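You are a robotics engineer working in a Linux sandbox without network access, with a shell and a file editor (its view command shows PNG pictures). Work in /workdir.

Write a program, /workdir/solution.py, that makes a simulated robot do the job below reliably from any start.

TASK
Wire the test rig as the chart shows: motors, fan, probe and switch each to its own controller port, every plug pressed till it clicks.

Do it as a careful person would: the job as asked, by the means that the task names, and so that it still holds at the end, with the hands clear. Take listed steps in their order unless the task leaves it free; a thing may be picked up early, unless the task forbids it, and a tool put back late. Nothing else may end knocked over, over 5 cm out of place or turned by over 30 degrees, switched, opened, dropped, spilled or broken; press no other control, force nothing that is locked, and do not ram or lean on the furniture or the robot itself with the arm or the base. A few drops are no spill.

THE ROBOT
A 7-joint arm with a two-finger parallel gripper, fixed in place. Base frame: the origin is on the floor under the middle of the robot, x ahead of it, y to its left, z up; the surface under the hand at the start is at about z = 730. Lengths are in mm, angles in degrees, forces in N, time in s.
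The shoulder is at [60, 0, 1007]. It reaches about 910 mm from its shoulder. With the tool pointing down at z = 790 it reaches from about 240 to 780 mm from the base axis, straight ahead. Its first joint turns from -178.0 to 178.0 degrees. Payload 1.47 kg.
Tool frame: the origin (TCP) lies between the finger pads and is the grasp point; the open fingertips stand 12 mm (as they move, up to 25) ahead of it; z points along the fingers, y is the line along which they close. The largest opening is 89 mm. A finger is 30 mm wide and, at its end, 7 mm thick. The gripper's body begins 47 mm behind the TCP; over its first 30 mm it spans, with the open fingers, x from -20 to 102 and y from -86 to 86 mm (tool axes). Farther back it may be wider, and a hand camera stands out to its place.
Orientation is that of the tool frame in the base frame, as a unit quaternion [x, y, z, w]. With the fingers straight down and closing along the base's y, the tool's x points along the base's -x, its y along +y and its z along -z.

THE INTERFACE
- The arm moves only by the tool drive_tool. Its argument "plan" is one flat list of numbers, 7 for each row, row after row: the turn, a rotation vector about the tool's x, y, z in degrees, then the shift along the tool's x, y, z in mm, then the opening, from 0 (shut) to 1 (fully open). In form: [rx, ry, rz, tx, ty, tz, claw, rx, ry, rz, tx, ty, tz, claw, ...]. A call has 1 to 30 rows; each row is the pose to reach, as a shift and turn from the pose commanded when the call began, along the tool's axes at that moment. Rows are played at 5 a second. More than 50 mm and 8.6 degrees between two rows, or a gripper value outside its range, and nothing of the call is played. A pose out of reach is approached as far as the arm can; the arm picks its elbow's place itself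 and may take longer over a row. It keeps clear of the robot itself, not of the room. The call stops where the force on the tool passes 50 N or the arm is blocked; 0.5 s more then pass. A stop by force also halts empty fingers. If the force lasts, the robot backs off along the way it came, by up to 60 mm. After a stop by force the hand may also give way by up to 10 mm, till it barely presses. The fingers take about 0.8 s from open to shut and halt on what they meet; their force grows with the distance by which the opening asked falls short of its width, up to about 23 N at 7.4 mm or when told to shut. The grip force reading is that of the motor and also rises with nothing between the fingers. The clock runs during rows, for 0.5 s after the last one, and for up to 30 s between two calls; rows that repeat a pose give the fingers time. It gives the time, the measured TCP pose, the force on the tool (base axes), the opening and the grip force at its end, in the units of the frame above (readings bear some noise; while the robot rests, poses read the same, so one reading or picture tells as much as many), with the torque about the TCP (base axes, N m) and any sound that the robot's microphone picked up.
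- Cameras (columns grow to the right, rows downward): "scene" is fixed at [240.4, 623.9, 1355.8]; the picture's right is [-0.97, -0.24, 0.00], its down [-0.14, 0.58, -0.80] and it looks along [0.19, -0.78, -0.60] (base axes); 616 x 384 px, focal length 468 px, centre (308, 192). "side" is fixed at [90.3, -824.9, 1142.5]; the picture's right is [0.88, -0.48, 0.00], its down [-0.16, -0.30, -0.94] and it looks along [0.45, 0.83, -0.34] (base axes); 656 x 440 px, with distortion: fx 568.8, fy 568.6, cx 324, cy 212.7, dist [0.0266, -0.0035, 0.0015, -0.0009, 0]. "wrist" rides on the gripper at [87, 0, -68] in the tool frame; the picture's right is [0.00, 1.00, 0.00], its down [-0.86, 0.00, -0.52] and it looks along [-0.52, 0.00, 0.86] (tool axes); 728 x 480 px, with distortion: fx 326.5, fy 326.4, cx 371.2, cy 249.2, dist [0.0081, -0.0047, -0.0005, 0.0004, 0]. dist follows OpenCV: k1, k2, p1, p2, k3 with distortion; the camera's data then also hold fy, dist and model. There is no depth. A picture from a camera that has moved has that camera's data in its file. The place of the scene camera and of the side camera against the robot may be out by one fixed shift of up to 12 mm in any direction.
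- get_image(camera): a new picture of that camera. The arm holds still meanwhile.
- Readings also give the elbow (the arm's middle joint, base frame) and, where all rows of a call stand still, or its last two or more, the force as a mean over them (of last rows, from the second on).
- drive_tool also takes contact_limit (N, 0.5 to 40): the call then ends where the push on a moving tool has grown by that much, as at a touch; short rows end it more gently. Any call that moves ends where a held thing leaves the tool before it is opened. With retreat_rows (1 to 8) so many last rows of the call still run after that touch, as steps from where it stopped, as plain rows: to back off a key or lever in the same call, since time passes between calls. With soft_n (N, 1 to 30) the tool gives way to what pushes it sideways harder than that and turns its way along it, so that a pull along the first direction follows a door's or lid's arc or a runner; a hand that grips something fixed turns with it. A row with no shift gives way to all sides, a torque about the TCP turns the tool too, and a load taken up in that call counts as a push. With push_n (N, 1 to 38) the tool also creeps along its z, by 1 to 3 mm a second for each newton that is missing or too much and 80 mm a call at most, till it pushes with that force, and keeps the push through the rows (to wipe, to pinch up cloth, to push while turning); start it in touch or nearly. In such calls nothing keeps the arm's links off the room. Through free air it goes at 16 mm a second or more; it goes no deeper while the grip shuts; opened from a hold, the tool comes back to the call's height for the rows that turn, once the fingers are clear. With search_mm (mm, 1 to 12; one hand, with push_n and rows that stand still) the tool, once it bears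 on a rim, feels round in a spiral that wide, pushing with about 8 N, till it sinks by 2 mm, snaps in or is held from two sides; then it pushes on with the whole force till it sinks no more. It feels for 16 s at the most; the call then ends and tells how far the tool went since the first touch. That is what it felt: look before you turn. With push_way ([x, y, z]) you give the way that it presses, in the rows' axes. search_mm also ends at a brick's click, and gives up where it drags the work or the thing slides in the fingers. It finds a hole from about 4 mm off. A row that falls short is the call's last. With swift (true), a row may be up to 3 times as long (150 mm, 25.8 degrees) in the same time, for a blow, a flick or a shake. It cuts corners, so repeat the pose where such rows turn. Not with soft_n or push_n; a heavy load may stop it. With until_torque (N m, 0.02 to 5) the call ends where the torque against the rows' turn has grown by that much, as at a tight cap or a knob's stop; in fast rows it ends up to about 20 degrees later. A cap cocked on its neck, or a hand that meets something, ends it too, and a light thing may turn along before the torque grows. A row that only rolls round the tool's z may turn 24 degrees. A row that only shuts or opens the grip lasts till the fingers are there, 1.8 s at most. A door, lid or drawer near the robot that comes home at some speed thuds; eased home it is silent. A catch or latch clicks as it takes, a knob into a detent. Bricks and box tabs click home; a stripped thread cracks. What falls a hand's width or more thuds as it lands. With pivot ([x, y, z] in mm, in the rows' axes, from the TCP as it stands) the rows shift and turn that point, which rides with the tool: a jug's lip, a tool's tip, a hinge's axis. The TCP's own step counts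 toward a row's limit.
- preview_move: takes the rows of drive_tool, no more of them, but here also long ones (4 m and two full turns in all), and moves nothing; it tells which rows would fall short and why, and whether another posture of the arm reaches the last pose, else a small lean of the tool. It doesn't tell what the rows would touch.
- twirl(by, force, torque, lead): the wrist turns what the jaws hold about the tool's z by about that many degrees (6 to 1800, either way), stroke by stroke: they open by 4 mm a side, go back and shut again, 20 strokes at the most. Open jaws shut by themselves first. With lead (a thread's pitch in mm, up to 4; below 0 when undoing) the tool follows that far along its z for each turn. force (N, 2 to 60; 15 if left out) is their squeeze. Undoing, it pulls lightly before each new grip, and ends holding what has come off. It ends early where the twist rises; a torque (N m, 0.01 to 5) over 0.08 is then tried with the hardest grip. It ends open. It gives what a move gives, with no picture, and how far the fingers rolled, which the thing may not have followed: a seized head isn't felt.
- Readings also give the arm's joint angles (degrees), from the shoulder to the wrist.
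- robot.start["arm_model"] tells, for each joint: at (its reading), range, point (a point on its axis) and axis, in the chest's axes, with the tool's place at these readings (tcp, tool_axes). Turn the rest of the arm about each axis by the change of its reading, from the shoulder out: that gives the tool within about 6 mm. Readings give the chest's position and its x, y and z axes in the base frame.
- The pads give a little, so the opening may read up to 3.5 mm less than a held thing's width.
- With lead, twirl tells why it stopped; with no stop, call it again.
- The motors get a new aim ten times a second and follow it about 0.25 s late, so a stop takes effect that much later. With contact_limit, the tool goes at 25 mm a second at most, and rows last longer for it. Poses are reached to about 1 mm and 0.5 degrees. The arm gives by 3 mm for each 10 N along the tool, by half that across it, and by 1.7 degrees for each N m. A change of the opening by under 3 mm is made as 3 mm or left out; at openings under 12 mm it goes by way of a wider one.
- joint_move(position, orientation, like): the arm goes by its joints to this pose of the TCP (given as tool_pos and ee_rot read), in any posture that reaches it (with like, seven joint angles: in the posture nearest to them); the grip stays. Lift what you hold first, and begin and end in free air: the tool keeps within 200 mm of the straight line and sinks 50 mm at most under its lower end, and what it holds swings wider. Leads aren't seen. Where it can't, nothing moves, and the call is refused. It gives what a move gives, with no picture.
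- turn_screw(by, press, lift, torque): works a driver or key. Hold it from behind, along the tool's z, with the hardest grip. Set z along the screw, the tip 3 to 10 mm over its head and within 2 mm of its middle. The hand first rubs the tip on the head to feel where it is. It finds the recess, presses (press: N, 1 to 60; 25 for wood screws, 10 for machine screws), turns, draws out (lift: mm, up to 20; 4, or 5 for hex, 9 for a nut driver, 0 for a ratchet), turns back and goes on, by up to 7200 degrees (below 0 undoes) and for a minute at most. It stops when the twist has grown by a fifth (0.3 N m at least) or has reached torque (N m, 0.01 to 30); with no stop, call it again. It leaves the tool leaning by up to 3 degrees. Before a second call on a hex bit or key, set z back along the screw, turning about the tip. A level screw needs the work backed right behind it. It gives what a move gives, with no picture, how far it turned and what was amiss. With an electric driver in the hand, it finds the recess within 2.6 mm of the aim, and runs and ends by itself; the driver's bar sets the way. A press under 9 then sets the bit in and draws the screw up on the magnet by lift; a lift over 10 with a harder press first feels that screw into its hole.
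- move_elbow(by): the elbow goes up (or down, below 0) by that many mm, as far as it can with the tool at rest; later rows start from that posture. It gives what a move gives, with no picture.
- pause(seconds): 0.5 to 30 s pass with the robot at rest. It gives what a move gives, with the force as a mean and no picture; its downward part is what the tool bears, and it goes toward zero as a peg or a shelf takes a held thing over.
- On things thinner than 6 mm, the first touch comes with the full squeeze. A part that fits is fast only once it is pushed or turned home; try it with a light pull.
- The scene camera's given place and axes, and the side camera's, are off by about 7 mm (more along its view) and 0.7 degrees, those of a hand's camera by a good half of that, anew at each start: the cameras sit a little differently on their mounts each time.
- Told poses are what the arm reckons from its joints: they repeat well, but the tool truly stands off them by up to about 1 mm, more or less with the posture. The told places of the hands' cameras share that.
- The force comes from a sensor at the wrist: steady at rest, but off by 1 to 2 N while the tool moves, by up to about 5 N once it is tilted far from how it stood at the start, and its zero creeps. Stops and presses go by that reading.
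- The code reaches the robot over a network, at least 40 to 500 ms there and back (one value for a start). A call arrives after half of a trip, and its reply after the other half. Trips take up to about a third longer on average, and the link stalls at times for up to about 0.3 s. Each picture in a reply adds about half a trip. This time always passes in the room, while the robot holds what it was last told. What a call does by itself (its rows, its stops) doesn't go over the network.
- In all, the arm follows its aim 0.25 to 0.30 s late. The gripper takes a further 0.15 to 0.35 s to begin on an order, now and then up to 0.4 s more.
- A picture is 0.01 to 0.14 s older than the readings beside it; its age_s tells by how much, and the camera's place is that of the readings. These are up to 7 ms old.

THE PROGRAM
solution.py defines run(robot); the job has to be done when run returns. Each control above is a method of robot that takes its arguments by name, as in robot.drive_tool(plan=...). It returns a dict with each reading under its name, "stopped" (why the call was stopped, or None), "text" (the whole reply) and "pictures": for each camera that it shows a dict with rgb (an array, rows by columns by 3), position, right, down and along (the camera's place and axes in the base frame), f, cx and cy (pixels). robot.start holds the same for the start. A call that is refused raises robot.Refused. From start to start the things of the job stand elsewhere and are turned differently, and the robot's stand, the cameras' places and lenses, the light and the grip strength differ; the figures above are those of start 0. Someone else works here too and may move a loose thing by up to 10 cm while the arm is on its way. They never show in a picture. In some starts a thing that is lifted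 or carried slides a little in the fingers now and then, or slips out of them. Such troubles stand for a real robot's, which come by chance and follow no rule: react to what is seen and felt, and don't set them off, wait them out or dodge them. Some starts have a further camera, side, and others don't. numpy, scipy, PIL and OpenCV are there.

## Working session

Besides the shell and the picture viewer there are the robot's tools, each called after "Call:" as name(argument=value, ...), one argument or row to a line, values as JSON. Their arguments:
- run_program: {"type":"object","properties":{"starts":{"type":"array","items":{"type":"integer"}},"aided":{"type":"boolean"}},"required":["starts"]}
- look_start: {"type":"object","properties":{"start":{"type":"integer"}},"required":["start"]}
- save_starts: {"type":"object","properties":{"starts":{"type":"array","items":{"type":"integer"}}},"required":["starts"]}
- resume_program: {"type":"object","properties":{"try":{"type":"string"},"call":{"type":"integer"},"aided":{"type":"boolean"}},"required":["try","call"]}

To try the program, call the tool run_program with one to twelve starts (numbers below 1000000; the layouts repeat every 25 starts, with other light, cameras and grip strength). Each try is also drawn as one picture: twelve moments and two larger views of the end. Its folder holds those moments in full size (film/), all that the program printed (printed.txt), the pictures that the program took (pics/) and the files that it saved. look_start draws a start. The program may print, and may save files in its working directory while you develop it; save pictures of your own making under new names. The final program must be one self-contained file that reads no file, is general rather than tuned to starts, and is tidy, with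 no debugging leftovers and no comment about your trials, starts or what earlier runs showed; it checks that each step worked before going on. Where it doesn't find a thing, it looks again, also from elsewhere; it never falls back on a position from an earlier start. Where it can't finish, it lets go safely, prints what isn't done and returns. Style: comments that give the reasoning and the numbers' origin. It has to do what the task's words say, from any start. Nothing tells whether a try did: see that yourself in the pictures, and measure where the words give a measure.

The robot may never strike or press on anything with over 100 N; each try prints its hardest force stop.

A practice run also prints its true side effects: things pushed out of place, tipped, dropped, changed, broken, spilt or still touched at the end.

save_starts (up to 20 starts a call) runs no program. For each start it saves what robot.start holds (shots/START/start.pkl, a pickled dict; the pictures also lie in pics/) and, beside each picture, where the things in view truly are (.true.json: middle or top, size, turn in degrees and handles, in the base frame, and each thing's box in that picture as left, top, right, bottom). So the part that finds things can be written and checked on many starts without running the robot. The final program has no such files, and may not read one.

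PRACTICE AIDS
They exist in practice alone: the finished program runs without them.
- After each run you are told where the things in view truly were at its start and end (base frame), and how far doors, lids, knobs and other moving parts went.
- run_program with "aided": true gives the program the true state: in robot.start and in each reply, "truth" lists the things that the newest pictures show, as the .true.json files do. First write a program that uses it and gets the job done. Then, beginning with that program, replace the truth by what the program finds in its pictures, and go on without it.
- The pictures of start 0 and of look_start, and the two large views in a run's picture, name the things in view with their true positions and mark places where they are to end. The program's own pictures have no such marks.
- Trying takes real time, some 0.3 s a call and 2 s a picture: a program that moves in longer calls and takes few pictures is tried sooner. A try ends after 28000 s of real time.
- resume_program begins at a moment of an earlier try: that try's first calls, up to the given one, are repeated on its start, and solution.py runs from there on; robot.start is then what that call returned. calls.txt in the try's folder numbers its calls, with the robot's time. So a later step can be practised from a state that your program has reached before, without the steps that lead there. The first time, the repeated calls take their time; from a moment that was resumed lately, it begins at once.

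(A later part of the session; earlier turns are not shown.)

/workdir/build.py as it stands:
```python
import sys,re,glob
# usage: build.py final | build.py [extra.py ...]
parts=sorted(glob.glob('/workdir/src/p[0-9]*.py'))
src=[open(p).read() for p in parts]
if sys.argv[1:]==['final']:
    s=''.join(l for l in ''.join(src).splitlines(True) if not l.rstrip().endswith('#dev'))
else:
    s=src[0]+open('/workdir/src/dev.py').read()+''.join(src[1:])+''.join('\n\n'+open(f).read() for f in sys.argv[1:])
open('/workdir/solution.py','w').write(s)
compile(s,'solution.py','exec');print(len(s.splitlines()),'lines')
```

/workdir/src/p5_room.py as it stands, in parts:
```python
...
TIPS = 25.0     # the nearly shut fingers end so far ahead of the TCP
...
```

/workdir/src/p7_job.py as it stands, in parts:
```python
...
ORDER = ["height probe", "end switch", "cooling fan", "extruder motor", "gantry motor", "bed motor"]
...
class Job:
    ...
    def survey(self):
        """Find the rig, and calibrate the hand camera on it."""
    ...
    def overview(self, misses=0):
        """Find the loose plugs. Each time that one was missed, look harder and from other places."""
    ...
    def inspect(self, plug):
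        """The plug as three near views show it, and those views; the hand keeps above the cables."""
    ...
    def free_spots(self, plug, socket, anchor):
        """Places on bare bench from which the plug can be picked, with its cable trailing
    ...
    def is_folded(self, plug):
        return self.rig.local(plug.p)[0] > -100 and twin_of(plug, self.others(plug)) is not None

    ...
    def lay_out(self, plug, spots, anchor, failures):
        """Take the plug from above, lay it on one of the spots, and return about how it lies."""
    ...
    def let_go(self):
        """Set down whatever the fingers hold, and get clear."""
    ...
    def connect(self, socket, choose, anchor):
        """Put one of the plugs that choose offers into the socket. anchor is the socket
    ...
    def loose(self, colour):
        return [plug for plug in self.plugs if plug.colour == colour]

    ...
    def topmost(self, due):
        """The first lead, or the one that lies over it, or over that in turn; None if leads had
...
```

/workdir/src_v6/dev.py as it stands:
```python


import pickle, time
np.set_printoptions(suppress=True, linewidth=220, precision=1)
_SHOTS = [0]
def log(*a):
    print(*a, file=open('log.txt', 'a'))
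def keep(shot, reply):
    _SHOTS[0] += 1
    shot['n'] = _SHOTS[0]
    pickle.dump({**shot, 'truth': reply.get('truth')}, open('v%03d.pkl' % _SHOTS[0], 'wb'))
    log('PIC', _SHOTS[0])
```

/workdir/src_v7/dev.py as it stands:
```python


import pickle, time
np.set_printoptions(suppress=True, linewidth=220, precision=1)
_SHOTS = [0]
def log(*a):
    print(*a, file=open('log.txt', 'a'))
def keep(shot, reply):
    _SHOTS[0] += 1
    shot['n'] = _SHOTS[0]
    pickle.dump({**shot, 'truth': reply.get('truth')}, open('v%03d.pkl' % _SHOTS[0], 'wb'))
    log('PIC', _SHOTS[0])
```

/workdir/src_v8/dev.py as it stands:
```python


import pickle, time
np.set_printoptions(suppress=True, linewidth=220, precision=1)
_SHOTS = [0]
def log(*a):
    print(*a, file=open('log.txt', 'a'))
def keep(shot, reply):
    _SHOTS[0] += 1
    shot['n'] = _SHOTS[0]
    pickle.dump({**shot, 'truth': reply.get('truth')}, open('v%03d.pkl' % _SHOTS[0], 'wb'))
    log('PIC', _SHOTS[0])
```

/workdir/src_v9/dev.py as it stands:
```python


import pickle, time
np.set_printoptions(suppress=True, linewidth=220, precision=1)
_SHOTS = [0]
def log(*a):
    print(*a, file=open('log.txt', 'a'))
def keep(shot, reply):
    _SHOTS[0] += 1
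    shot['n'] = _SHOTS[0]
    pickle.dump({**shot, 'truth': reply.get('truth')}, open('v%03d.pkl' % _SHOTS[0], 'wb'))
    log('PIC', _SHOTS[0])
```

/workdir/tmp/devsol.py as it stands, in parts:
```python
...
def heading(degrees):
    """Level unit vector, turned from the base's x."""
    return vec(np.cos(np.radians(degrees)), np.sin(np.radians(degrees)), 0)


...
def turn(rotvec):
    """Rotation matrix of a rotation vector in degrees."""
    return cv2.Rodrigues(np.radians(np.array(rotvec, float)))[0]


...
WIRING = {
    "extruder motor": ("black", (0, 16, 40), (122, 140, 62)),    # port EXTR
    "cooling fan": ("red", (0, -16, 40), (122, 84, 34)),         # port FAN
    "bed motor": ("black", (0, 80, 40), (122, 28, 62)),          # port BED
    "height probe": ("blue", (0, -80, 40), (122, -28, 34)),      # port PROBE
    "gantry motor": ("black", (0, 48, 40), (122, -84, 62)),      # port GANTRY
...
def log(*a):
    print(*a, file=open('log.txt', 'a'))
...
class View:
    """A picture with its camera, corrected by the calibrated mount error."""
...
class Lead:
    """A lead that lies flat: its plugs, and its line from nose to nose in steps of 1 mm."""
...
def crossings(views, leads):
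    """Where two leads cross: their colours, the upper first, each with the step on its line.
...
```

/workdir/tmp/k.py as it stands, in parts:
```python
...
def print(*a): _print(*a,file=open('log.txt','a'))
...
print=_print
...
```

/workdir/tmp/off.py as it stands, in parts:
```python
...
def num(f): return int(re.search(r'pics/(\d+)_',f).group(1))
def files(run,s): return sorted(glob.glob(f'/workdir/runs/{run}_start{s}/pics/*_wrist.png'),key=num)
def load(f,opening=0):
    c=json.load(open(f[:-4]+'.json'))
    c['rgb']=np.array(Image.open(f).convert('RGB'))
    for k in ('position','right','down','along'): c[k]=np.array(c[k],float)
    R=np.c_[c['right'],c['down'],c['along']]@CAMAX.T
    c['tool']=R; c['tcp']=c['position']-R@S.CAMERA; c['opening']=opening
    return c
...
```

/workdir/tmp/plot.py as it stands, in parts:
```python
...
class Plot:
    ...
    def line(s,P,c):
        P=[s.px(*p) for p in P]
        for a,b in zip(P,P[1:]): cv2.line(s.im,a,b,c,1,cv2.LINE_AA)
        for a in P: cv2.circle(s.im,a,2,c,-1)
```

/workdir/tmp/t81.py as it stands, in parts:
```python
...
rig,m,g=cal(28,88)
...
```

```bash
cd /workdir && grep -c "heard in picture" runs/035_start*/log.txt; cp src_v9/p2_arm.py src/ && python build.py && cp solution.py tmp/devsol.py && cd tmp && cat > plugz.py <<'E'
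from off import *
import oldsol as O, pickle
O.log=lambda *a:None; S.VERB=False
D=pickle.load(open('plugx.pkl','rb'))
n=0
for d in D:
    near=any(S.cdist(np.r_[a.line[:26],a.line[-26:]],b.line).min()<4.5 for a,b in S.permutations(d['leads'],2))
    if not near: continue
    views=[S.View(load(f),d['mount'],d['gain']) for f in files(d['run'],d['s']) if num(f) in d['nums']]
    new=S.crossings(views,d['leads'])
    nb=S.Lead.breaks; S.Lead.breaks=O.Lead.breaks
    old=S.crossings(views,d['leads']); S.Lead.breaks=nb
    print(d['s'],d['nums'][0],'gone',[c for c in old if c not in new],'added',[c for c in new if c not in old])
E
python plugz.py; diff -r ../src_v9 ../src | grep -v pycache | head -90
```

```text
runs/035_start0/log.txt:0
runs/035_start5/log.txt:0
1991 lines
82 19 gone [] added []
83 19 gone [] added []
89 19 gone [] added [[('yellow', 393), ('red', 443)], [('yellow', 402), ('red', 451)]]
89 197 gone [] added [[('yellow', 55), ('red', 451)]]
89 353 gone [[('red', 451), ('yellow', 402)]] added [[('yellow', 402), ('red', 451)]]
99 194 gone [] added []
107 19 gone [] added []
98 19 gone [[('red', 438), ('yellow', 66)]] added [[('yellow', 66), ('red', 438)]]
98 189 gone [[('red', 437), ('yellow', 388)]] added [[('yellow', 388), ('red', 437)]]
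108 19 gone [] added []
114 19 gone [[('red', 450), ('yellow', 400)]] added [[('yellow', 400), ('red', 450)]]
114 194 gone [[('red', 448), ('yellow', 399)]] added [[('yellow', 399), ('red', 448)]]
114 358 gone [[('red', 448), ('yellow', 398)]] added [[('yellow', 398), ('red', 448)]]
diff -r ../src_v9/p4_plug.py ../src/p4_plug.py
344c344
<         it; nan where the view does not reach. The plugs count as unbroken."""
---
>         it; nan where the view does not reach."""
354c354,357
<         off[:26] = off[-26:] = 0
---
>         # A plug on a cable is lifted by 3.5 mm and counts as unbroken. One that lies flat is under any
>         # cable that crosses it, and counts as broken by as much as white differs from a cable's colour.
>         for plug, end in zip(self.plugs, (off, off[::-1])):
>             end[:20], end[20:26] = 150 * (plug.middle[2] < BENCH_Z + BODY_HEIGHT / 2 + 1.75), 0
diff -r ../src_v9/p7_job.py ../src/p7_job.py
32a33
> RAISED = -11.0      # dip; a plug whose nose stands up more cannot be pressed flat in the fingers
300,301c301,302
<         far = end
<         if anchor and not (self.spots and np.linalg.norm(spot.p - plug.p) < NEAR):
---
>         far, tilt = end, 0
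>         if anchor and (plug.dip < RAISED or not (self.spots and np.linalg.norm(spot.p - plug.p) < NEAR)):
304,306c305,309
<         stations = [((pinch.p + out) / 2, high - TIPS, 0)] if x > -70 else []
<         stations += [(out + (end - out) * k / 3, high - TIPS, (k + 1) / 4) for k in range(4)]
<         stations += [(far, BENCH_Z + 55, 1), (end, BENCH_Z, 1)]
---
>             # Pulled with its nose down, a plug loses the bend in its cable that holds the nose up.
>             tilt = 25 * np.cos(np.radians(yaw - pinch.yaw)) * (plug.dip < RAISED)
>         stations = [((pinch.p + out) / 2, high - TIPS, 0, 0)] if x > -70 else []
>         stations += [(out + (end - out) * k / 3, high - TIPS, (k + 1) / 4, tilt * k / 3) for k in range(4)]
>         stations += [(far, BENCH_Z + 55, 1, tilt), (end, BENCH_Z, 1, 0)]
308c311
<                 + [from_above(vec(*p[:2], z), yaw + about * turned) for p, z, turned in stations])
---
>                 + [from_above(vec(*p[:2], z), yaw + about * turned, dip) for p, z, turned, dip in stations])
464,466c467,469
<         # A raised nose cannot be pressed down. Swung nose down and put back, the plug
<         # has its cable bent the other way.
<         raised = plug.dip < -11
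---
>         # A raised nose would miss the mouth. Swung nose down and put back, the plug
>         # may have its cable bent the other way; the next look chooses between the two ends afresh.
>         raised = plug.dip < RAISED
479c482
<             raise (Snag if snagged else Awkward)(f"the {plug.colour} plug did not go in")
---
>             raise (Snag if snagged else Trouble if raised else Awkward)(f"the {plug.colour} plug did not go in")
523c526
<         cost = float(is_hemmed(plug, self.cables, self.rig) or self.route(plug, socket) is None)
---
>         cost = (is_hemmed(plug, self.cables, self.rig) or self.route(plug, socket) is None) + 3.0 * (plug.dip < RAISED)
564a568
>                 raised = anchor and plug.dip < RAISED
566c570
<                 posture = None if folded or hemmed or beneath or picks > 1 else self.route(plug, socket)
---
>                 posture = None if folded or hemmed or beneath or raised or picks > 1 else self.route(plug, socket)
742a747,748
>     if job.pulled_out():
>         print("Not fast: a plug was heard to come out of its latch, but no socket shows empty.")
```

```bash
cd /workdir && cat > xbend.py <<'E'
def run(robot):
    global RAISED
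    job = Job(robot); arm = job.arm
    job.survey(); job.overview()
    k = int(round((job.rig.origin[0] - 448) / 50))
    due = {0: "cooling fan", 1: "height probe", 2: "height probe", 3: "cooling fan"}[k]
    name = job.topmost([due] + [n for n in ORDER if n != due]) or due
    colour, port, socket = WIRING[name]
    ends = lambda _: [p for p in job.loose(colour) if not job.is_folded(p)]
    job.connect(port, ends, None)
    job.overview()
    plug = job.inspect(ends(0)[0])[0]
    print(name, plug)
    orig = job.lay_poses
    def spoiled(plug, pinch, spot, anchor):
        P = orig(plug, pinch, spot, anchor)
        for k in (-3, -2):
            p, R0 = P[k]; R = turn(-58 * heading(spot.yaw + 90)) @ R0
            P[k] = (p + TIPS * (R0[:, 2] - R[:, 2]), R)
        return P
    job.lay_poses = spoiled
    for _ in range(3):
        job.spots = []
        try:
            plug = job.inspect(job.lay_out(plug, job.free_spots(plug, socket, port), port, 0))[0]
        except Trouble as t:
            print("trouble", t); job.let_go(); job.overview(); plug = job.inspect(ends(0)[0])[0]
        print("spoilt", plug)
        if plug.dip < -12: break
    job.lay_poses = orig
    RAISED = max(-11, min(-5, plug.dip + 2))
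    job.stale = True
    log("NOW")
    job.connect(socket, ends, port)
    print(job.filled, arm.sounds)
E
python build.py xbend.py
```

```text
2028 lines
```

Call:
run_program(
  starts=[5,10,14,18,20,23],
  aided=true,
)

```text
start 5: the program ran to its end; ended at 566 s after 322 calls; force stops 0; side effects: none; picture: runs/039_start5/film.png
truly, at the start (base frame, mm): black motor lead middle [694.0, 296.0, 732.0]; motor lead plug middle [596.0, 344.0, 735.0], turned -113.0 degrees; motor lead plug middle [579.0, 303.0, 735.0], turned -113.0 degrees; red fan lead middle [382.0, 69.0, 732.0]; fan lead plug middle [382.0, 281.0, 735.0], turned -180.0 degrees; fan lead plug middle [383.0, -142.0, 735.0], turned 0.0 degrees; black motor lead middle [451.0, -10.0, 732.0]; motor lead plug middle [417.0, 198.0, 735.0], turned -170.0 degrees; motor lead plug middle [487.0, -218.0, 735.0], turned 10.0 degrees; blue probe lead middle [510.0, 44.0, 732.0]; probe lead plug middle [504.0, 255.0, 735.0], turned -178.0 degrees; probe lead plug middle [517.0, -168.0, 735.0], turned 2.0 degrees; black motor lead middle [679.0, -217.0, 732.0]; motor lead plug middle [600.0, -136.0, 735.0], turned -124.0 degrees; motor lead plug middle [575.0, -172.0, 735.0], turned -124.0 degrees; yellow switch lead middle [446.0, 129.0, 734.0]
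truly, at the end (base frame, mm): black motor lead middle [694.0, 296.0, 732.0]; motor lead plug middle [596.0, 344.0, 735.0], turned -113.0 degrees; motor lead plug middle [579.0, 303.0, 735.0], turned -113.0 degrees; red fan lead middle [681.0, 150.0, 804.0]; fan lead plug middle [598.0, 69.0, 778.0], turned -91.0 degrees; fan lead plug middle [721.0, 169.0, 772.0], turned -90.0 degrees; black motor lead middle [451.0, -10.0, 732.0]; motor lead plug middle [417.0, 198.0, 735.0], turned -171.0 degrees; motor lead plug middle [487.0, -219.0, 735.0], turned 10.0 degrees; blue probe lead middle [521.0, 45.0, 732.0]; probe lead plug middle [504.0, 255.0, 735.0], turned -179.0 degrees; probe lead plug middle [552.0, -164.0, 735.0], turned 6.0 degrees; black motor lead middle [679.0, -217.0, 732.0]; motor lead plug middle [600.0, -136.0, 735.0], turned -124.0 degrees; motor lead plug middle [575.0, -172.0, 735.0], turned -124.0 degrees; yellow switch lead middle [446.0, 128.0, 733.0]
cooling fan <red [ 356.9 -123.   734.1] y-139 d3 r-0 s0.89>
spoilt <red [ 367.9 -170.2  737.2] y-168 d-10 r13 s0.93>
spoilt <red [ 407.9 -199.   733.9] y-150 d-4 r0 s0.85>
spoilt <red [ 410.4 -197.2  734.3] y-144 d-14 r0 s0.79>
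[(0, -16, 40), (122, 84, 34)] ['snap', 'snap']

start 10: the program ran to its end; ended at 553 s after 283 calls; force stops 0; side effects: none; picture: runs/039_start10/film.png
truly, at the start (base frame, mm): black motor lead middle [644.0, 297.0, 732.0]; motor lead plug middle [545.0, 345.0, 735.0], turned -110.0 degrees; motor lead plug middle [529.0, 304.0, 735.0], turned -110.0 degrees; red fan lead middle [405.0, 17.0, 732.0]; fan lead plug middle [378.0, 227.0, 735.0], turned -169.0 degrees; fan lead plug middle [417.0, -194.0, 735.0], turned 2.0 degrees; black motor lead middle [368.0, 56.0, 732.0]; motor lead plug middle [363.0, 268.0, 735.0], turned -179.0 degrees; motor lead plug middle [372.0, -155.0, 735.0], turned 1.0 degrees; blue probe lead middle [453.0, 31.0, 732.0]; probe lead plug middle [456.0, 242.0, 735.0], turned 179.0 degrees; probe lead plug middle [450.0, -181.0, 735.0], turned -1.0 degrees; black motor lead middle [619.0, -220.0, 732.0]; motor lead plug middle [533.0, -147.0, 735.0], turned -119.0 degrees; motor lead plug middle [512.0, -186.0, 735.0], turned -119.0 degrees; yellow switch lead middle [421.0, 96.0, 732.0]
truly, at the end (base frame, mm): black motor lead middle [644.0, 297.0, 732.0]; motor lead plug middle [545.0, 345.0, 735.0], turned -110.0 degrees; motor lead plug middle [529.0, 304.0, 735.0], turned -110.0 degrees; red fan lead middle [407.0, 17.0, 732.0]; fan lead plug middle [378.0, 227.0, 735.0], turned -169.0 degrees; fan lead plug middle [418.0, -194.0, 735.0], turned -2.0 degrees; black motor lead middle [368.0, 56.0, 732.0]; motor lead plug middle [363.0, 268.0, 735.0], turned -179.0 degrees; motor lead plug middle [372.0, -155.0, 735.0], turned 1.0 degrees; blue probe lead middle [617.0, 9.0, 773.0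]; probe lead plug middle [670.0, 57.0, 771.0], turned -90.0 degrees; probe lead plug middle [548.0, 5.0, 778.0], turned -89.0 degrees; black motor lead middle [619.0, -220.0, 732.0]; motor lead plug middle [533.0, -147.0, 735.0], turned -119.0 degrees; motor lead plug middle [512.0, -186.0, 735.0], turned -119.0 degrees; yellow switch lead middle [421.0, 96.0, 732.0]
height probe <blue [443.4 258.6 736.4] y117 d11 r2 s1.00>
spoilt <blue [ 354.2 -220.6  735.1] y-117 d-3 r-5 s0.96>
spoilt <blue [ 382.3 -263.1  734.9] y-124 d-1 r-0 s1.00>
spoilt <blue [ 365.6 -238.9  735.9] y-113 d-11 r-1 s0.96>
[(0, -80, 40), (122, -28, 34)] ['snap', 'snap']

start 14: the program ran to its end; ended at 565 s after 267 calls; force stops 0; side effects: none; picture: runs/039_start14/film.png
truly, at the start (base frame, mm): black motor lead middle [565.0, 190.0, 732.0]; motor lead plug middle [452.0, 194.0, 735.0], turned -81.0 degrees; motor lead plug middle [459.0, 150.0, 735.0], turned -81.0 degrees; red fan lead middle [268.0, -127.0, 732.0]; fan lead plug middle [271.0, 85.0, 735.0], turned 179.0 degrees; fan lead plug middle [265.0, -338.0, 735.0], turned -1.0 degrees; black motor lead middle [289.0, -117.0, 735.0]; motor lead plug middle [375.0, 50.0, 735.0], turned 126.0 degrees; motor lead plug middle [316.0, -316.0, 735.0], turned 24.0 degrees; blue probe lead middle [401.0, -133.0, 732.0]; probe lead plug middle [415.0, 78.0, 735.0], turned 176.0 degrees; probe lead plug middle [387.0, -344.0, 735.0], turned -4.0 degrees; black motor lead middle [582.0, -348.0, 732.0]; motor lead plug middle [480.0, -297.0, 735.0], turned -105.0 degrees; motor lead plug middle [469.0, -340.0, 735.0], turned -105.0 degrees; yellow switch lead middle [311.0, -70.0, 735.0]
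truly, at the end (base frame, mm): black motor lead middle [565.0, 190.0, 732.0]; motor lead plug middle [452.0, 194.0, 735.0], turned -81.0 degrees; motor lead plug middle [459.0, 150.0, 735.0], turned -81.0 degrees; red fan lead middle [268.0, -127.0, 732.0]; fan lead plug middle [271.0, 85.0, 735.0], turned 179.0 degrees; fan lead plug middle [265.0, -338.0, 735.0], turned -1.0 degrees; black motor lead middle [289.0, -117.0, 735.0]; motor lead plug middle [375.0, 50.0, 735.0], turned 126.0 degrees; motor lead plug middle [316.0, -316.0, 735.0], turned 24.0 degrees; blue probe lead middle [571.0, -139.0, 780.0]; probe lead plug middle [620.0, -93.0, 772.0], turned -90.0 degrees; probe lead plug middle [498.0, -145.0, 778.0], turned -90.0 degrees; black motor lead middle [582.0, -348.0, 732.0]; motor lead plug middle [480.0, -297.0, 735.0], turned -105.0 degrees; motor lead plug middle [469.0, -340.0, 735.0], turned -105.0 degrees; yellow switch lead middle [311.0, -70.0, 735.0]
height probe <blue [383.9 114.5 734.7] y118 d-0 r0 s0.84>
spoilt <blue [ 311.  -387.5  735.3] y-129 d-7 r2 s0.79>
spoilt <blue [ 350.9 -411.5  736.3] y-118 d-11 r2 s0.91>
spoilt <blue [ 311.  -388.8  735.8] y-130 d-10 r2 s0.94>
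[(0, -80, 40), (122, -28, 34)] ['snap', 'snap']

start 18: the program ran to its end; ended at 436 s after 268 calls; force stops 0; side effects: none; picture: runs/039_start18/film.png
truly, at the start (base frame, mm): black motor lead middle [736.0, 265.0, 732.0]; motor lead plug middle [626.0, 295.0, 735.0], turned -94.0 degrees; motor lead plug middle [623.0, 251.0, 735.0], turned -94.0 degrees; red fan lead middle [393.0, 6.0, 732.0]; fan lead plug middle [388.0, 218.0, 735.0], turned -179.0 degrees; fan lead plug middle [398.0, -205.0, 735.0], turned 1.0 degrees; black motor lead middle [437.0, -37.0, 732.0]; motor lead plug middle [410.0, 172.0, 735.0], turned -173.0 degrees; motor lead plug middle [464.0, -247.0, 735.0], turned 7.0 degrees; blue probe lead middle [507.0, -43.0, 732.0]; probe lead plug middle [505.0, 169.0, 735.0], turned -179.0 degrees; probe lead plug middle [510.0, -254.0, 735.0], turned 1.0 degrees; black motor lead middle [760.0, -261.0, 732.0]; motor lead plug middle [654.0, -220.0, 735.0], turned -100.0 degrees; motor lead plug middle [647.0, -263.0, 735.0], turned -100.0 degrees; yellow switch lead middle [450.0, 66.0, 732.0]
truly, at the end (base frame, mm): black motor lead middle [736.0, 265.0, 732.0]; motor lead plug middle [626.0, 295.0, 735.0], turned -94.0 degrees; motor lead plug middle [623.0, 251.0, 735.0], turned -94.0 degrees; red fan lead middle [675.0, 100.0, 783.0]; fan lead plug middle [598.0, 19.0, 778.0], turned -91.0 degrees; fan lead plug middle [720.0, 120.0, 772.0], turned -90.0 degrees; black motor lead middle [437.0, -38.0, 732.0]; motor lead plug middle [410.0, 172.0, 735.0], turned -173.0 degrees; motor lead plug middle [463.0, -247.0, 735.0], turned 7.0 degrees; blue probe lead middle [507.0, -43.0, 732.0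]; probe lead plug middle [505.0, 169.0, 735.0], turned -179.0 degrees; probe lead plug middle [510.0, -254.0, 735.0], turned 0.0 degrees; black motor lead middle [760.0, -261.0, 732.0]; motor lead plug middle [654.0, -220.0, 735.0], turned -100.0 degrees; motor lead plug middle [647.0, -263.0, 735.0], turned -100.0 degrees; yellow switch lead middle [450.0, 66.0, 732.0]
cooling fan <red [ 384.7 -198.2  734.4] y-130 d1 r-1 s0.97>
spoilt <red [ 399.5 -222.1  735.5] y-153 d-2 r-0 s0.96>
spoilt <red [ 386.  -266.4  740.2] y-163 d-14 r54 s0.91>
[(0, -16, 40), (122, 84, 34)] ['snap', 'snap']

start 20: the program crashed; ended at 422 s after 217 calls; force stops 0; side effects: lead fan b on the floor; picture: runs/039_start20/film.png
truly, at the start (base frame, mm): black motor lead middle [597.0, 275.0, 732.0]; motor lead plug middle [485.0, 290.0, 735.0], turned -86.0 degrees; motor lead plug middle [487.0, 246.0, 735.0], turned -86.0 degrees; red fan lead middle [237.0, 43.0, 732.0]; fan lead plug middle [226.0, 255.0, 735.0], turned -177.0 degrees; fan lead plug middle [248.0, -168.0, 735.0], turned 3.0 degrees; black motor lead middle [289.0, -3.0, 732.0]; motor lead plug middle [285.0, 208.0, 735.0], turned -179.0 degrees; motor lead plug middle [293.0, -215.0, 735.0], turned 1.0 degrees; blue probe lead middle [372.0, 7.0, 732.0]; probe lead plug middle [356.0, 217.0, 735.0], turned -176.0 degrees; probe lead plug middle [388.0, -204.0, 735.0], turned 4.0 degrees; black motor lead middle [580.0, -230.0, 732.0]; motor lead plug middle [470.0, -205.0, 735.0], turned -92.0 degrees; motor lead plug middle [469.0, -249.0, 735.0], turned -92.0 degrees; yellow switch lead middle [311.0, 53.0, 732.0]
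truly, at the end (base frame, mm): black motor lead middle [597.0, 275.0, 732.0]; motor lead plug middle [485.0, 290.0, 735.0], turned -86.0 degrees; motor lead plug middle [487.0, 246.0, 735.0], turned -86.0 degrees; red fan lead middle [213.0, -240.0, 17.0]; fan lead plug middle [64.0, -203.0, 54.0], turned -130.0 degrees; fan lead plug middle [177.0, -350.0, 8.0], turned -53.0 degrees; black motor lead middle [289.0, -3.0, 732.0]; motor lead plug middle [285.0, 208.0, 735.0], turned -179.0 degrees; motor lead plug middle [293.0, -215.0, 735.0], turned 1.0 degrees; blue probe lead middle [372.0, 7.0, 732.0]; probe lead plug middle [356.0, 217.0, 735.0], turned -176.0 degrees; probe lead plug middle [388.0, -204.0, 735.0], turned 4.0 degrees; black motor lead middle [580.0, -230.0, 732.0]; motor lead plug middle [470.0, -205.0, 735.0], turned -92.0 degrees; motor lead plug middle [469.0, -249.0, 735.0], turned -92.0 degrees; yellow switch lead middle [311.0, 53.0, 732.0]
Traceback (most recent call last):
  File "solution.py", line 2003, in run
    job.connect(port, ends, None)
    ~~~~~~~~~~~^^^^^^^^^^^^^^^^^^
  File "solution.py", line 1834, in connect
    raise Trouble(f"no plug could be brought home in the socket at {socket}")
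<run_path>.Trouble: no plug could be brought home in the socket at (0, -16, 40)

start 23: the program ran to its end; ended at 642 s after 331 calls; force stops 0; side effects: none; picture: runs/039_start23/film.png
truly, at the start (base frame, mm): black motor lead middle [575.0, 235.0, 732.0]; motor lead plug middle [463.0, 256.0, 735.0], turned -90.0 degrees; motor lead plug middle [464.0, 212.0, 735.0], turned -90.0 degrees; red fan lead middle [254.0, 25.0, 732.0]; fan lead plug middle [270.0, 236.0, 735.0], turned 176.0 degrees; fan lead plug middle [239.0, -187.0, 735.0], turned -4.0 degrees; black motor lead middle [274.0, -124.0, 732.0]; motor lead plug middle [281.0, 87.0, 735.0], turned 176.0 degrees; motor lead plug middle [279.0, -335.0, 735.0], turned 4.0 degrees; blue probe lead middle [365.0, -64.0, 732.0]; probe lead plug middle [369.0, 147.0, 735.0], turned 179.0 degrees; probe lead plug middle [360.0, -276.0, 735.0], turned -1.0 degrees; black motor lead middle [566.0, -257.0, 732.0]; motor lead plug middle [454.0, -269.0, 735.0], turned -73.0 degrees; motor lead plug middle [467.0, -311.0, 735.0], turned -73.0 degrees; yellow switch lead middle [275.0, -32.0, 735.0]
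truly, at the end (base frame, mm): black motor lead middle [575.0, 235.0, 732.0]; motor lead plug middle [463.0, 256.0, 735.0], turned -90.0 degrees; motor lead plug middle [464.0, 212.0, 735.0], turned -90.0 degrees; red fan lead middle [254.0, 25.0, 732.0]; fan lead plug middle [270.0, 236.0, 735.0], turned 176.0 degrees; fan lead plug middle [239.0, -187.0, 735.0], turned -4.0 degrees; black motor lead middle [274.0, -124.0, 732.0]; motor lead plug middle [281.0, 87.0, 735.0], turned 176.0 degrees; motor lead plug middle [279.0, -335.0, 735.0], turned 4.0 degrees; blue probe lead middle [365.0, -64.0, 732.0]; probe lead plug middle [369.0, 147.0, 735.0], turned 179.0 degrees; probe lead plug middle [360.0, -276.0, 735.0], turned -1.0 degrees; black motor lead middle [566.0, -257.0, 732.0]; motor lead plug middle [454.0, -269.0, 735.0], turned -73.0 degrees; motor lead plug middle [467.0, -311.0, 735.0], turned -73.0 degrees; yellow switch lead middle [493.0, -111.0, 780.0]
end switch <yellow [301.  191.4 735. ] y131 d1 r1 s0.99>
spoilt <yellow [337.4 232.2 736. ] y139 d-10 r1 s0.96>
spoilt <yellow [371.8 236.8 735.5] y139 d-4 r1 s0.95>
spoilt <yellow [296.7 264.2 740.2] y126 d-21 r-34 s0.90>
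[(0, -48, 40), (122, -140, 34)] ['snap', 'snap']
```

```bash
cd /workdir; ls; ls runs | tail -30; wc -l src/*; python ev.py 039 20 | head -120
```

```text
build.py
ctx.sh
e1.py
e10.py
e11.py
e2.py
e3.py
e4.py
e5.py
e6.py
e7.py
e8.py
e9.py
ed.py
ev.py
evs.sh
final_v9.py
kin.py
lg.sh
lib0.py
mk106.py
pics
pr.py
raw.py
res.py
runs
shots
solution.py
src
src_v1
src_v2
src_v3
src_v4
src_v5
src_v6
src_v7
src_v8
src_v9
start0
tmp
x.py
x106.py
x116.py
x88.py
xbend.py
xlatch.py
031_start121
031_start98
032_start106
033_start106
034_start103
034_start105
034_start108
034_start110
034_start111
034_start112
034_start114
034_start116
034_start118
034_start119
034_start120
034_start122
035_start0
035_start5
036_start116
037_start116
038_start10
038_start18
038_start20
038_start5
039_start10
039_start14
039_start18
039_start20
039_start23
039_start5
    12 src/dev.py
    93 src/p1_base.py
   191 src/p2_arm.py
   265 src/p3_rig.py
   389 src/p4_plug.py
   199 src/p5_room.py
    93 src/p6_insert.py
   749 src/p7_job.py
  1991 total
53 p14 LAY red y93 r-1 [-222 218 3] -> 42 [-75 244 5] | 103 p19 LAY red y45 d4 r-3 [-74 245 5] -> -80 [-131 -317 5] | 173 p24 !! red does not show from near | 191 p29 SEEN 0 aaaaaalluu 0 | 191 p29 !! a was not seen | 234 p41 SEEN 1 aaaaaalluu 0 | 234 p41 !! a was not seen | 284 p53 SEEN 2 aaaaaalluu 0 | 284 p53 !! a was not seen | 349 p65 SEEN 3 aaaaaalluu 0 | 349 p65 !! a was not seen | 406 p77 SEEN 4 aaaaaalluu 0 | 406 p77 !! a was not seen
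```

```bash
cd /workdir; cat xbend.py; cat runs/039_start20/log.txt | head -80; ls runs/039_start20 runs/039_start20/pics | head -60; cat runs/039_start20/printed.txt
```

```text
def run(robot):
    global RAISED
    job = Job(robot); arm = job.arm
    job.survey(); job.overview()
    k = int(round((job.rig.origin[0] - 448) / 50))
    due = {0: "cooling fan", 1: "height probe", 2: "height probe", 3: "cooling fan"}[k]
    name = job.topmost([due] + [n for n in ORDER if n != due]) or due
    colour, port, socket = WIRING[name]
    ends = lambda _: [p for p in job.loose(colour) if not job.is_folded(p)]
    job.connect(port, ends, None)
    job.overview()
    plug = job.inspect(ends(0)[0])[0]
    print(name, plug)
    orig = job.lay_poses
    def spoiled(plug, pinch, spot, anchor):
        P = orig(plug, pinch, spot, anchor)
        for k in (-3, -2):
            p, R0 = P[k]; R = turn(-58 * heading(spot.yaw + 90)) @ R0
            P[k] = (p + TIPS * (R0[:, 2] - R[:, 2]), R)
        return P
    job.lay_poses = spoiled
    for _ in range(3):
        job.spots = []
        try:
            plug = job.inspect(job.lay_out(plug, job.free_spots(plug, socket, port), port, 0))[0]
        except Trouble as t:
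            print("trouble", t); job.let_go(); job.overview(); plug = job.inspect(ends(0)[0])[0]
        print("spoilt", plug)
        if plug.dip < -12: break
    job.lay_poses = orig
    RAISED = max(-11, min(-5, plug.dip + 2))
    job.stale = True
    log("NOW")
    job.connect(socket, ends, port)
    print(job.filled, arm.sounds)
   t0 [ 434.8  -40.9 1056.5] F [0. 0. 0.] op 88.9 q [  75  -48  -55  119  -38   93 -151]  
   t2 [ 434.8  -41.4 1056.6] F [0. 0. 0.] op 0.0 q [  75  -48  -55  119  -38   93 -151]  
travel 1 127
   t6 [ 499.5    0.4 1037.3] F [0.  0.2 0.3] op 0.0 q [  0 -22   0 133   0  50   0]  
PIC 1
travel 1 60
   t10 [415.6 224.2 969.9] F [-0.3  0.   0.2] op 0.0 q [ 45 -23  -7 147 -33  38  62]  
PIC 2
travel 1 60
   t12 [ 415.9 -155.5  969.7] F [-0.1  0.1  0.1] op 0.0 q [ 28 -54 -54 153 -47  44   7]  
PIC 3
travel 1 32
   t15 [491.6  50.  941.1] F [ 0.  -0.1  0.4] op 0.0 q [  4  -5   5 127  -5  58  92]  
PIC 4
travel 1 31
   t20 [491.3  18.9 942. ] F [0.  0.  0.1] op 0.0 q [  8  -6  -7 128   5  57 -82]  
PIC 5
travel 1 29
   t23 [462.4  45.7 939.2] F [-0.1 -0.3  0.3] op 0.0 q [  41  -19  -31  141  -20   49 -137]  
PIC 6
rig [448.9  35.  730. ] -0.015986232337616233 [-0.6  3.8 11.4  0.3 -0.4  0.2] 0.9497041420118343
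travel 1 0
   t30 [ 368.4   15.2 1042.4] F [-0.2  0.   0.1] op 0.0 q [  2 -51   1 151   0  61   3]  
PIC 7
travel 1 13
   t32 [ 423.4 -195.3 1010.7] F [-0.1 -0.2  0. ] op 0.0 q [-22 -31 -11 149  19  36 -46]  
PIC 8
travel 1 7
   t36 [ 423.1  235.8 1010.9] F [0.3 0.1 0.1] op 0.0 q [ 44 -25  -4 143 -34  41  62]  
PIC 9
travel 1 10
   t38 [281.4 174.7 967.3] F [ 0.  -0.4  0.1] op 0.0 q [ 50 -48  -4 158 -14  62  52]  
PIC 10
travel 1 37
   t40 [ 281.6 -145.2  968.1] F [ 0.   0.1 -0.1] op 0.0 q [  7 -66 -36 158 -31  72  -6]  
PIC 11
SEEN 0 aaaaaaddlluu 0
  plug <yellow [ 301.  -158.   733.3] y-93 d1 r-3 s0.95> [-147.8 -193.1    3.3] 2
  plug <black [ 470.3 -249.5  733.2] y178 d-1 r2 s1.00> [  21.4 -284.5    3.2] 2
  plug <black [488.8 246.  735. ] y-176 d1 r-2 s1.00> [ 39.8 211.    5. ] 2
  plug <black [ 471.4 -205.7  732.9] y177 d-0 r3 s0.97> [  22.6 -240.7    2.9] 2
  plug <black [485.9 289.6 735.1] y-177 d0 r-1 s1.00> [ 36.9 254.6   5.1] 2
  plug <black [ 293.1 -214.7  733.1] y-89 d1 r-2 s0.89> [-155.7 -249.7    3.1] 2
  plug <black [285.8 207.3 735.6] y92 d1 r-0 s1.00> [-163.2  172.2    5.6] 2
  plug <red [227.4 253.4 736.2] y94 d2 r1 s0.97> [-221.6  218.3    6.2] 2
  plug <red [ 248.  -167.6  733.3] y-87 d1 r-2 s0.95> [-200.8 -202.6    3.3] 2
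  plug <blue [ 388.5 -204.4  733.4] y-85 d0 r1 s0.93> [ -60.3 -239.4    3.4] 2
  plug <blue [356.9 216.3 735.6] y95 d2 r2 s1.00> [-92.1 181.3   5.6] 2
  plug <yellow [321.8 263.  736.3] y88 d2 r-1 s1.00> [-127.2  227.9    6.3] 2
   trace <yellow [ 301.  -158.   733.3] y-93 d1 r-3 s0.95> (np.float64(0.9938683275236225), <yellow [321.8 263.  736.3] y88 d2 r-1 s1.00>)
   trace <black [ 293.1 -214.7  733.1] y-89 d1 r-2 s0.89> (np.float64(0.9767862197587133), <black [285.8 207.3 735.6] y92 d1 r-0 s1.00>)
   trace <red [227.4 253.4 736.2] y94 d2 r1 s0.97> (np.float64(0.9935634618420022), <red [ 248.  -167.6  733.3] y-87 d1 r-2 s0.95>)
   trace <blue [ 388.5 -204.4  733.4] y-85 d0 r1 s0.93> (np.float64(0.9926031627691727), <blue [356.9 216.3 735.6] y95 d2 r2 s1.00>)
OVER []
travel 1 29
   t50 [108.4 260.2 893.2] F [ 0.1 -0.3  0.3] op 0.0 q [ 89 -46   2 170 -21  50  79]  
PIC 12
travel 1 45
   t52 [185.7 173.9 902. ] F [-0.1  0.2  0.3] op 0.0 q [ 79 -65 -21 172 -26  68  53]  
PIC 13
travel 1 45
   t53 [204.2 243.  893.7] F [-0.3 -0.2  0.5] op 0.0 q [ 83 -48 -18 170 -36  48  67]  
PIC 14
  INSPECT <red [226.8 254.  733.9] y93 d0 r-1 s0.98> [-222.1  218.9    3.9] 3 moved [-0.5  0.6 -2.3]
LAY <red [226.8 254.  733.9] y93 d0 r-1 s0.98> [-222.1  218.9    3.9] along 0 op 30 -> 42 [-75.9 244.6   5. ]
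   t58 [204.3 242.9 893.7] F [-0.1 -0.1  0.2] op 30.1 q [ 82 -48 -18 170 -36  48  67]  
travel 1 38
   t61 [226.9 254.  869.2] F [0.1 0.  0.7] op 30.1 q [ 52 -25   5 158   3  46 -39]  
PIC 15
  refind <red [226.5 253.9 734.1] y92 d1 r0 s0.84> [-0.1  0.3  0.2]
   t65 [226.8 253.8 817.9] F [-0.1  0.   0.7] op 30.1 q [ 51 -16   6 161   3  35 -38]  
   t67 [226.7 254.3 794. ] F [-0.1  0.   0.4] op 30.1 q [ 51 -11   6 162   2  29 -38]  
PIC 16
  refind <red [226.8 253.6 734.2] y93 d2 r-0 s0.84> [-0.3 -0.3  0.1]
   t69 [226.6 254.1 776.8] F [-0.1 -0.2  0.2] op 30.1 q [ 51  -7   6 163   3  24 -39]  
   t72 [226.7 253.7 758.2] F [-0.1 -0.1  0. ] op 30.1 q [ 50  -2   6 163   0  19 -36]  
   t74 [226.7 253.7 758.3] F [ 0.  -0.1  0.1] op 14.0 q [ 50  -2   6 163   1  20 -36]  
  pinched along 0 op 30 high -0.5 width 14.0
   t77 [226.7 254.2 809.9] F [-0.1 -0.2  0. ] op 14.0 q [ 51 -14   6 162   3  32 -38]  
   t78 [227.1 254.2 809.8] F [ 0.  -0.2  0.3] op 14.0 q [ 49 -14   8 162   4  32 -26]  
runs/039_start20:
calls.txt
film
film.png
log.txt
pics
printed.txt
solution.py
v001.pkl
v002.pkl
v003.pkl
v004.pkl
v005.pkl
v006.pkl
v007.pkl
v008.pkl
v009.pkl
v010.pkl
v011.pkl
v012.pkl
v013.pkl
v014.pkl
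v015.pkl
v016.pkl
v017.pkl
v018.pkl
v019.pkl
v020.pkl
v021.pkl
v022.pkl
v023.pkl
v024.pkl
v025.pkl
v026.pkl
v027.pkl
v028.pkl
v029.pkl
v030.pkl
v031.pkl
v032.pkl
v033.pkl
v034.pkl
v035.pkl
v036.pkl
v037.pkl
v038.pkl
v039.pkl
v040.pkl
v041.pkl
v042.pkl
v043.pkl
v044.pkl
v045.pkl
v046.pkl
v047.pkl
v048.pkl
v049.pkl
v050.pkl
v051.pkl
v052.pkl
Traceback (most recent call last):
  File "solution.py", line 2003, in run
    job.connect(port, ends, None)
    ~~~~~~~~~~~^^^^^^^^^^^^^^^^^^
  File "solution.py", line 1834, in connect
    raise Trouble(f"no plug could be brought home in the socket at {socket}")
<run_path>.Trouble: no plug could be brought home in the socket at (0, -16, 40)
```

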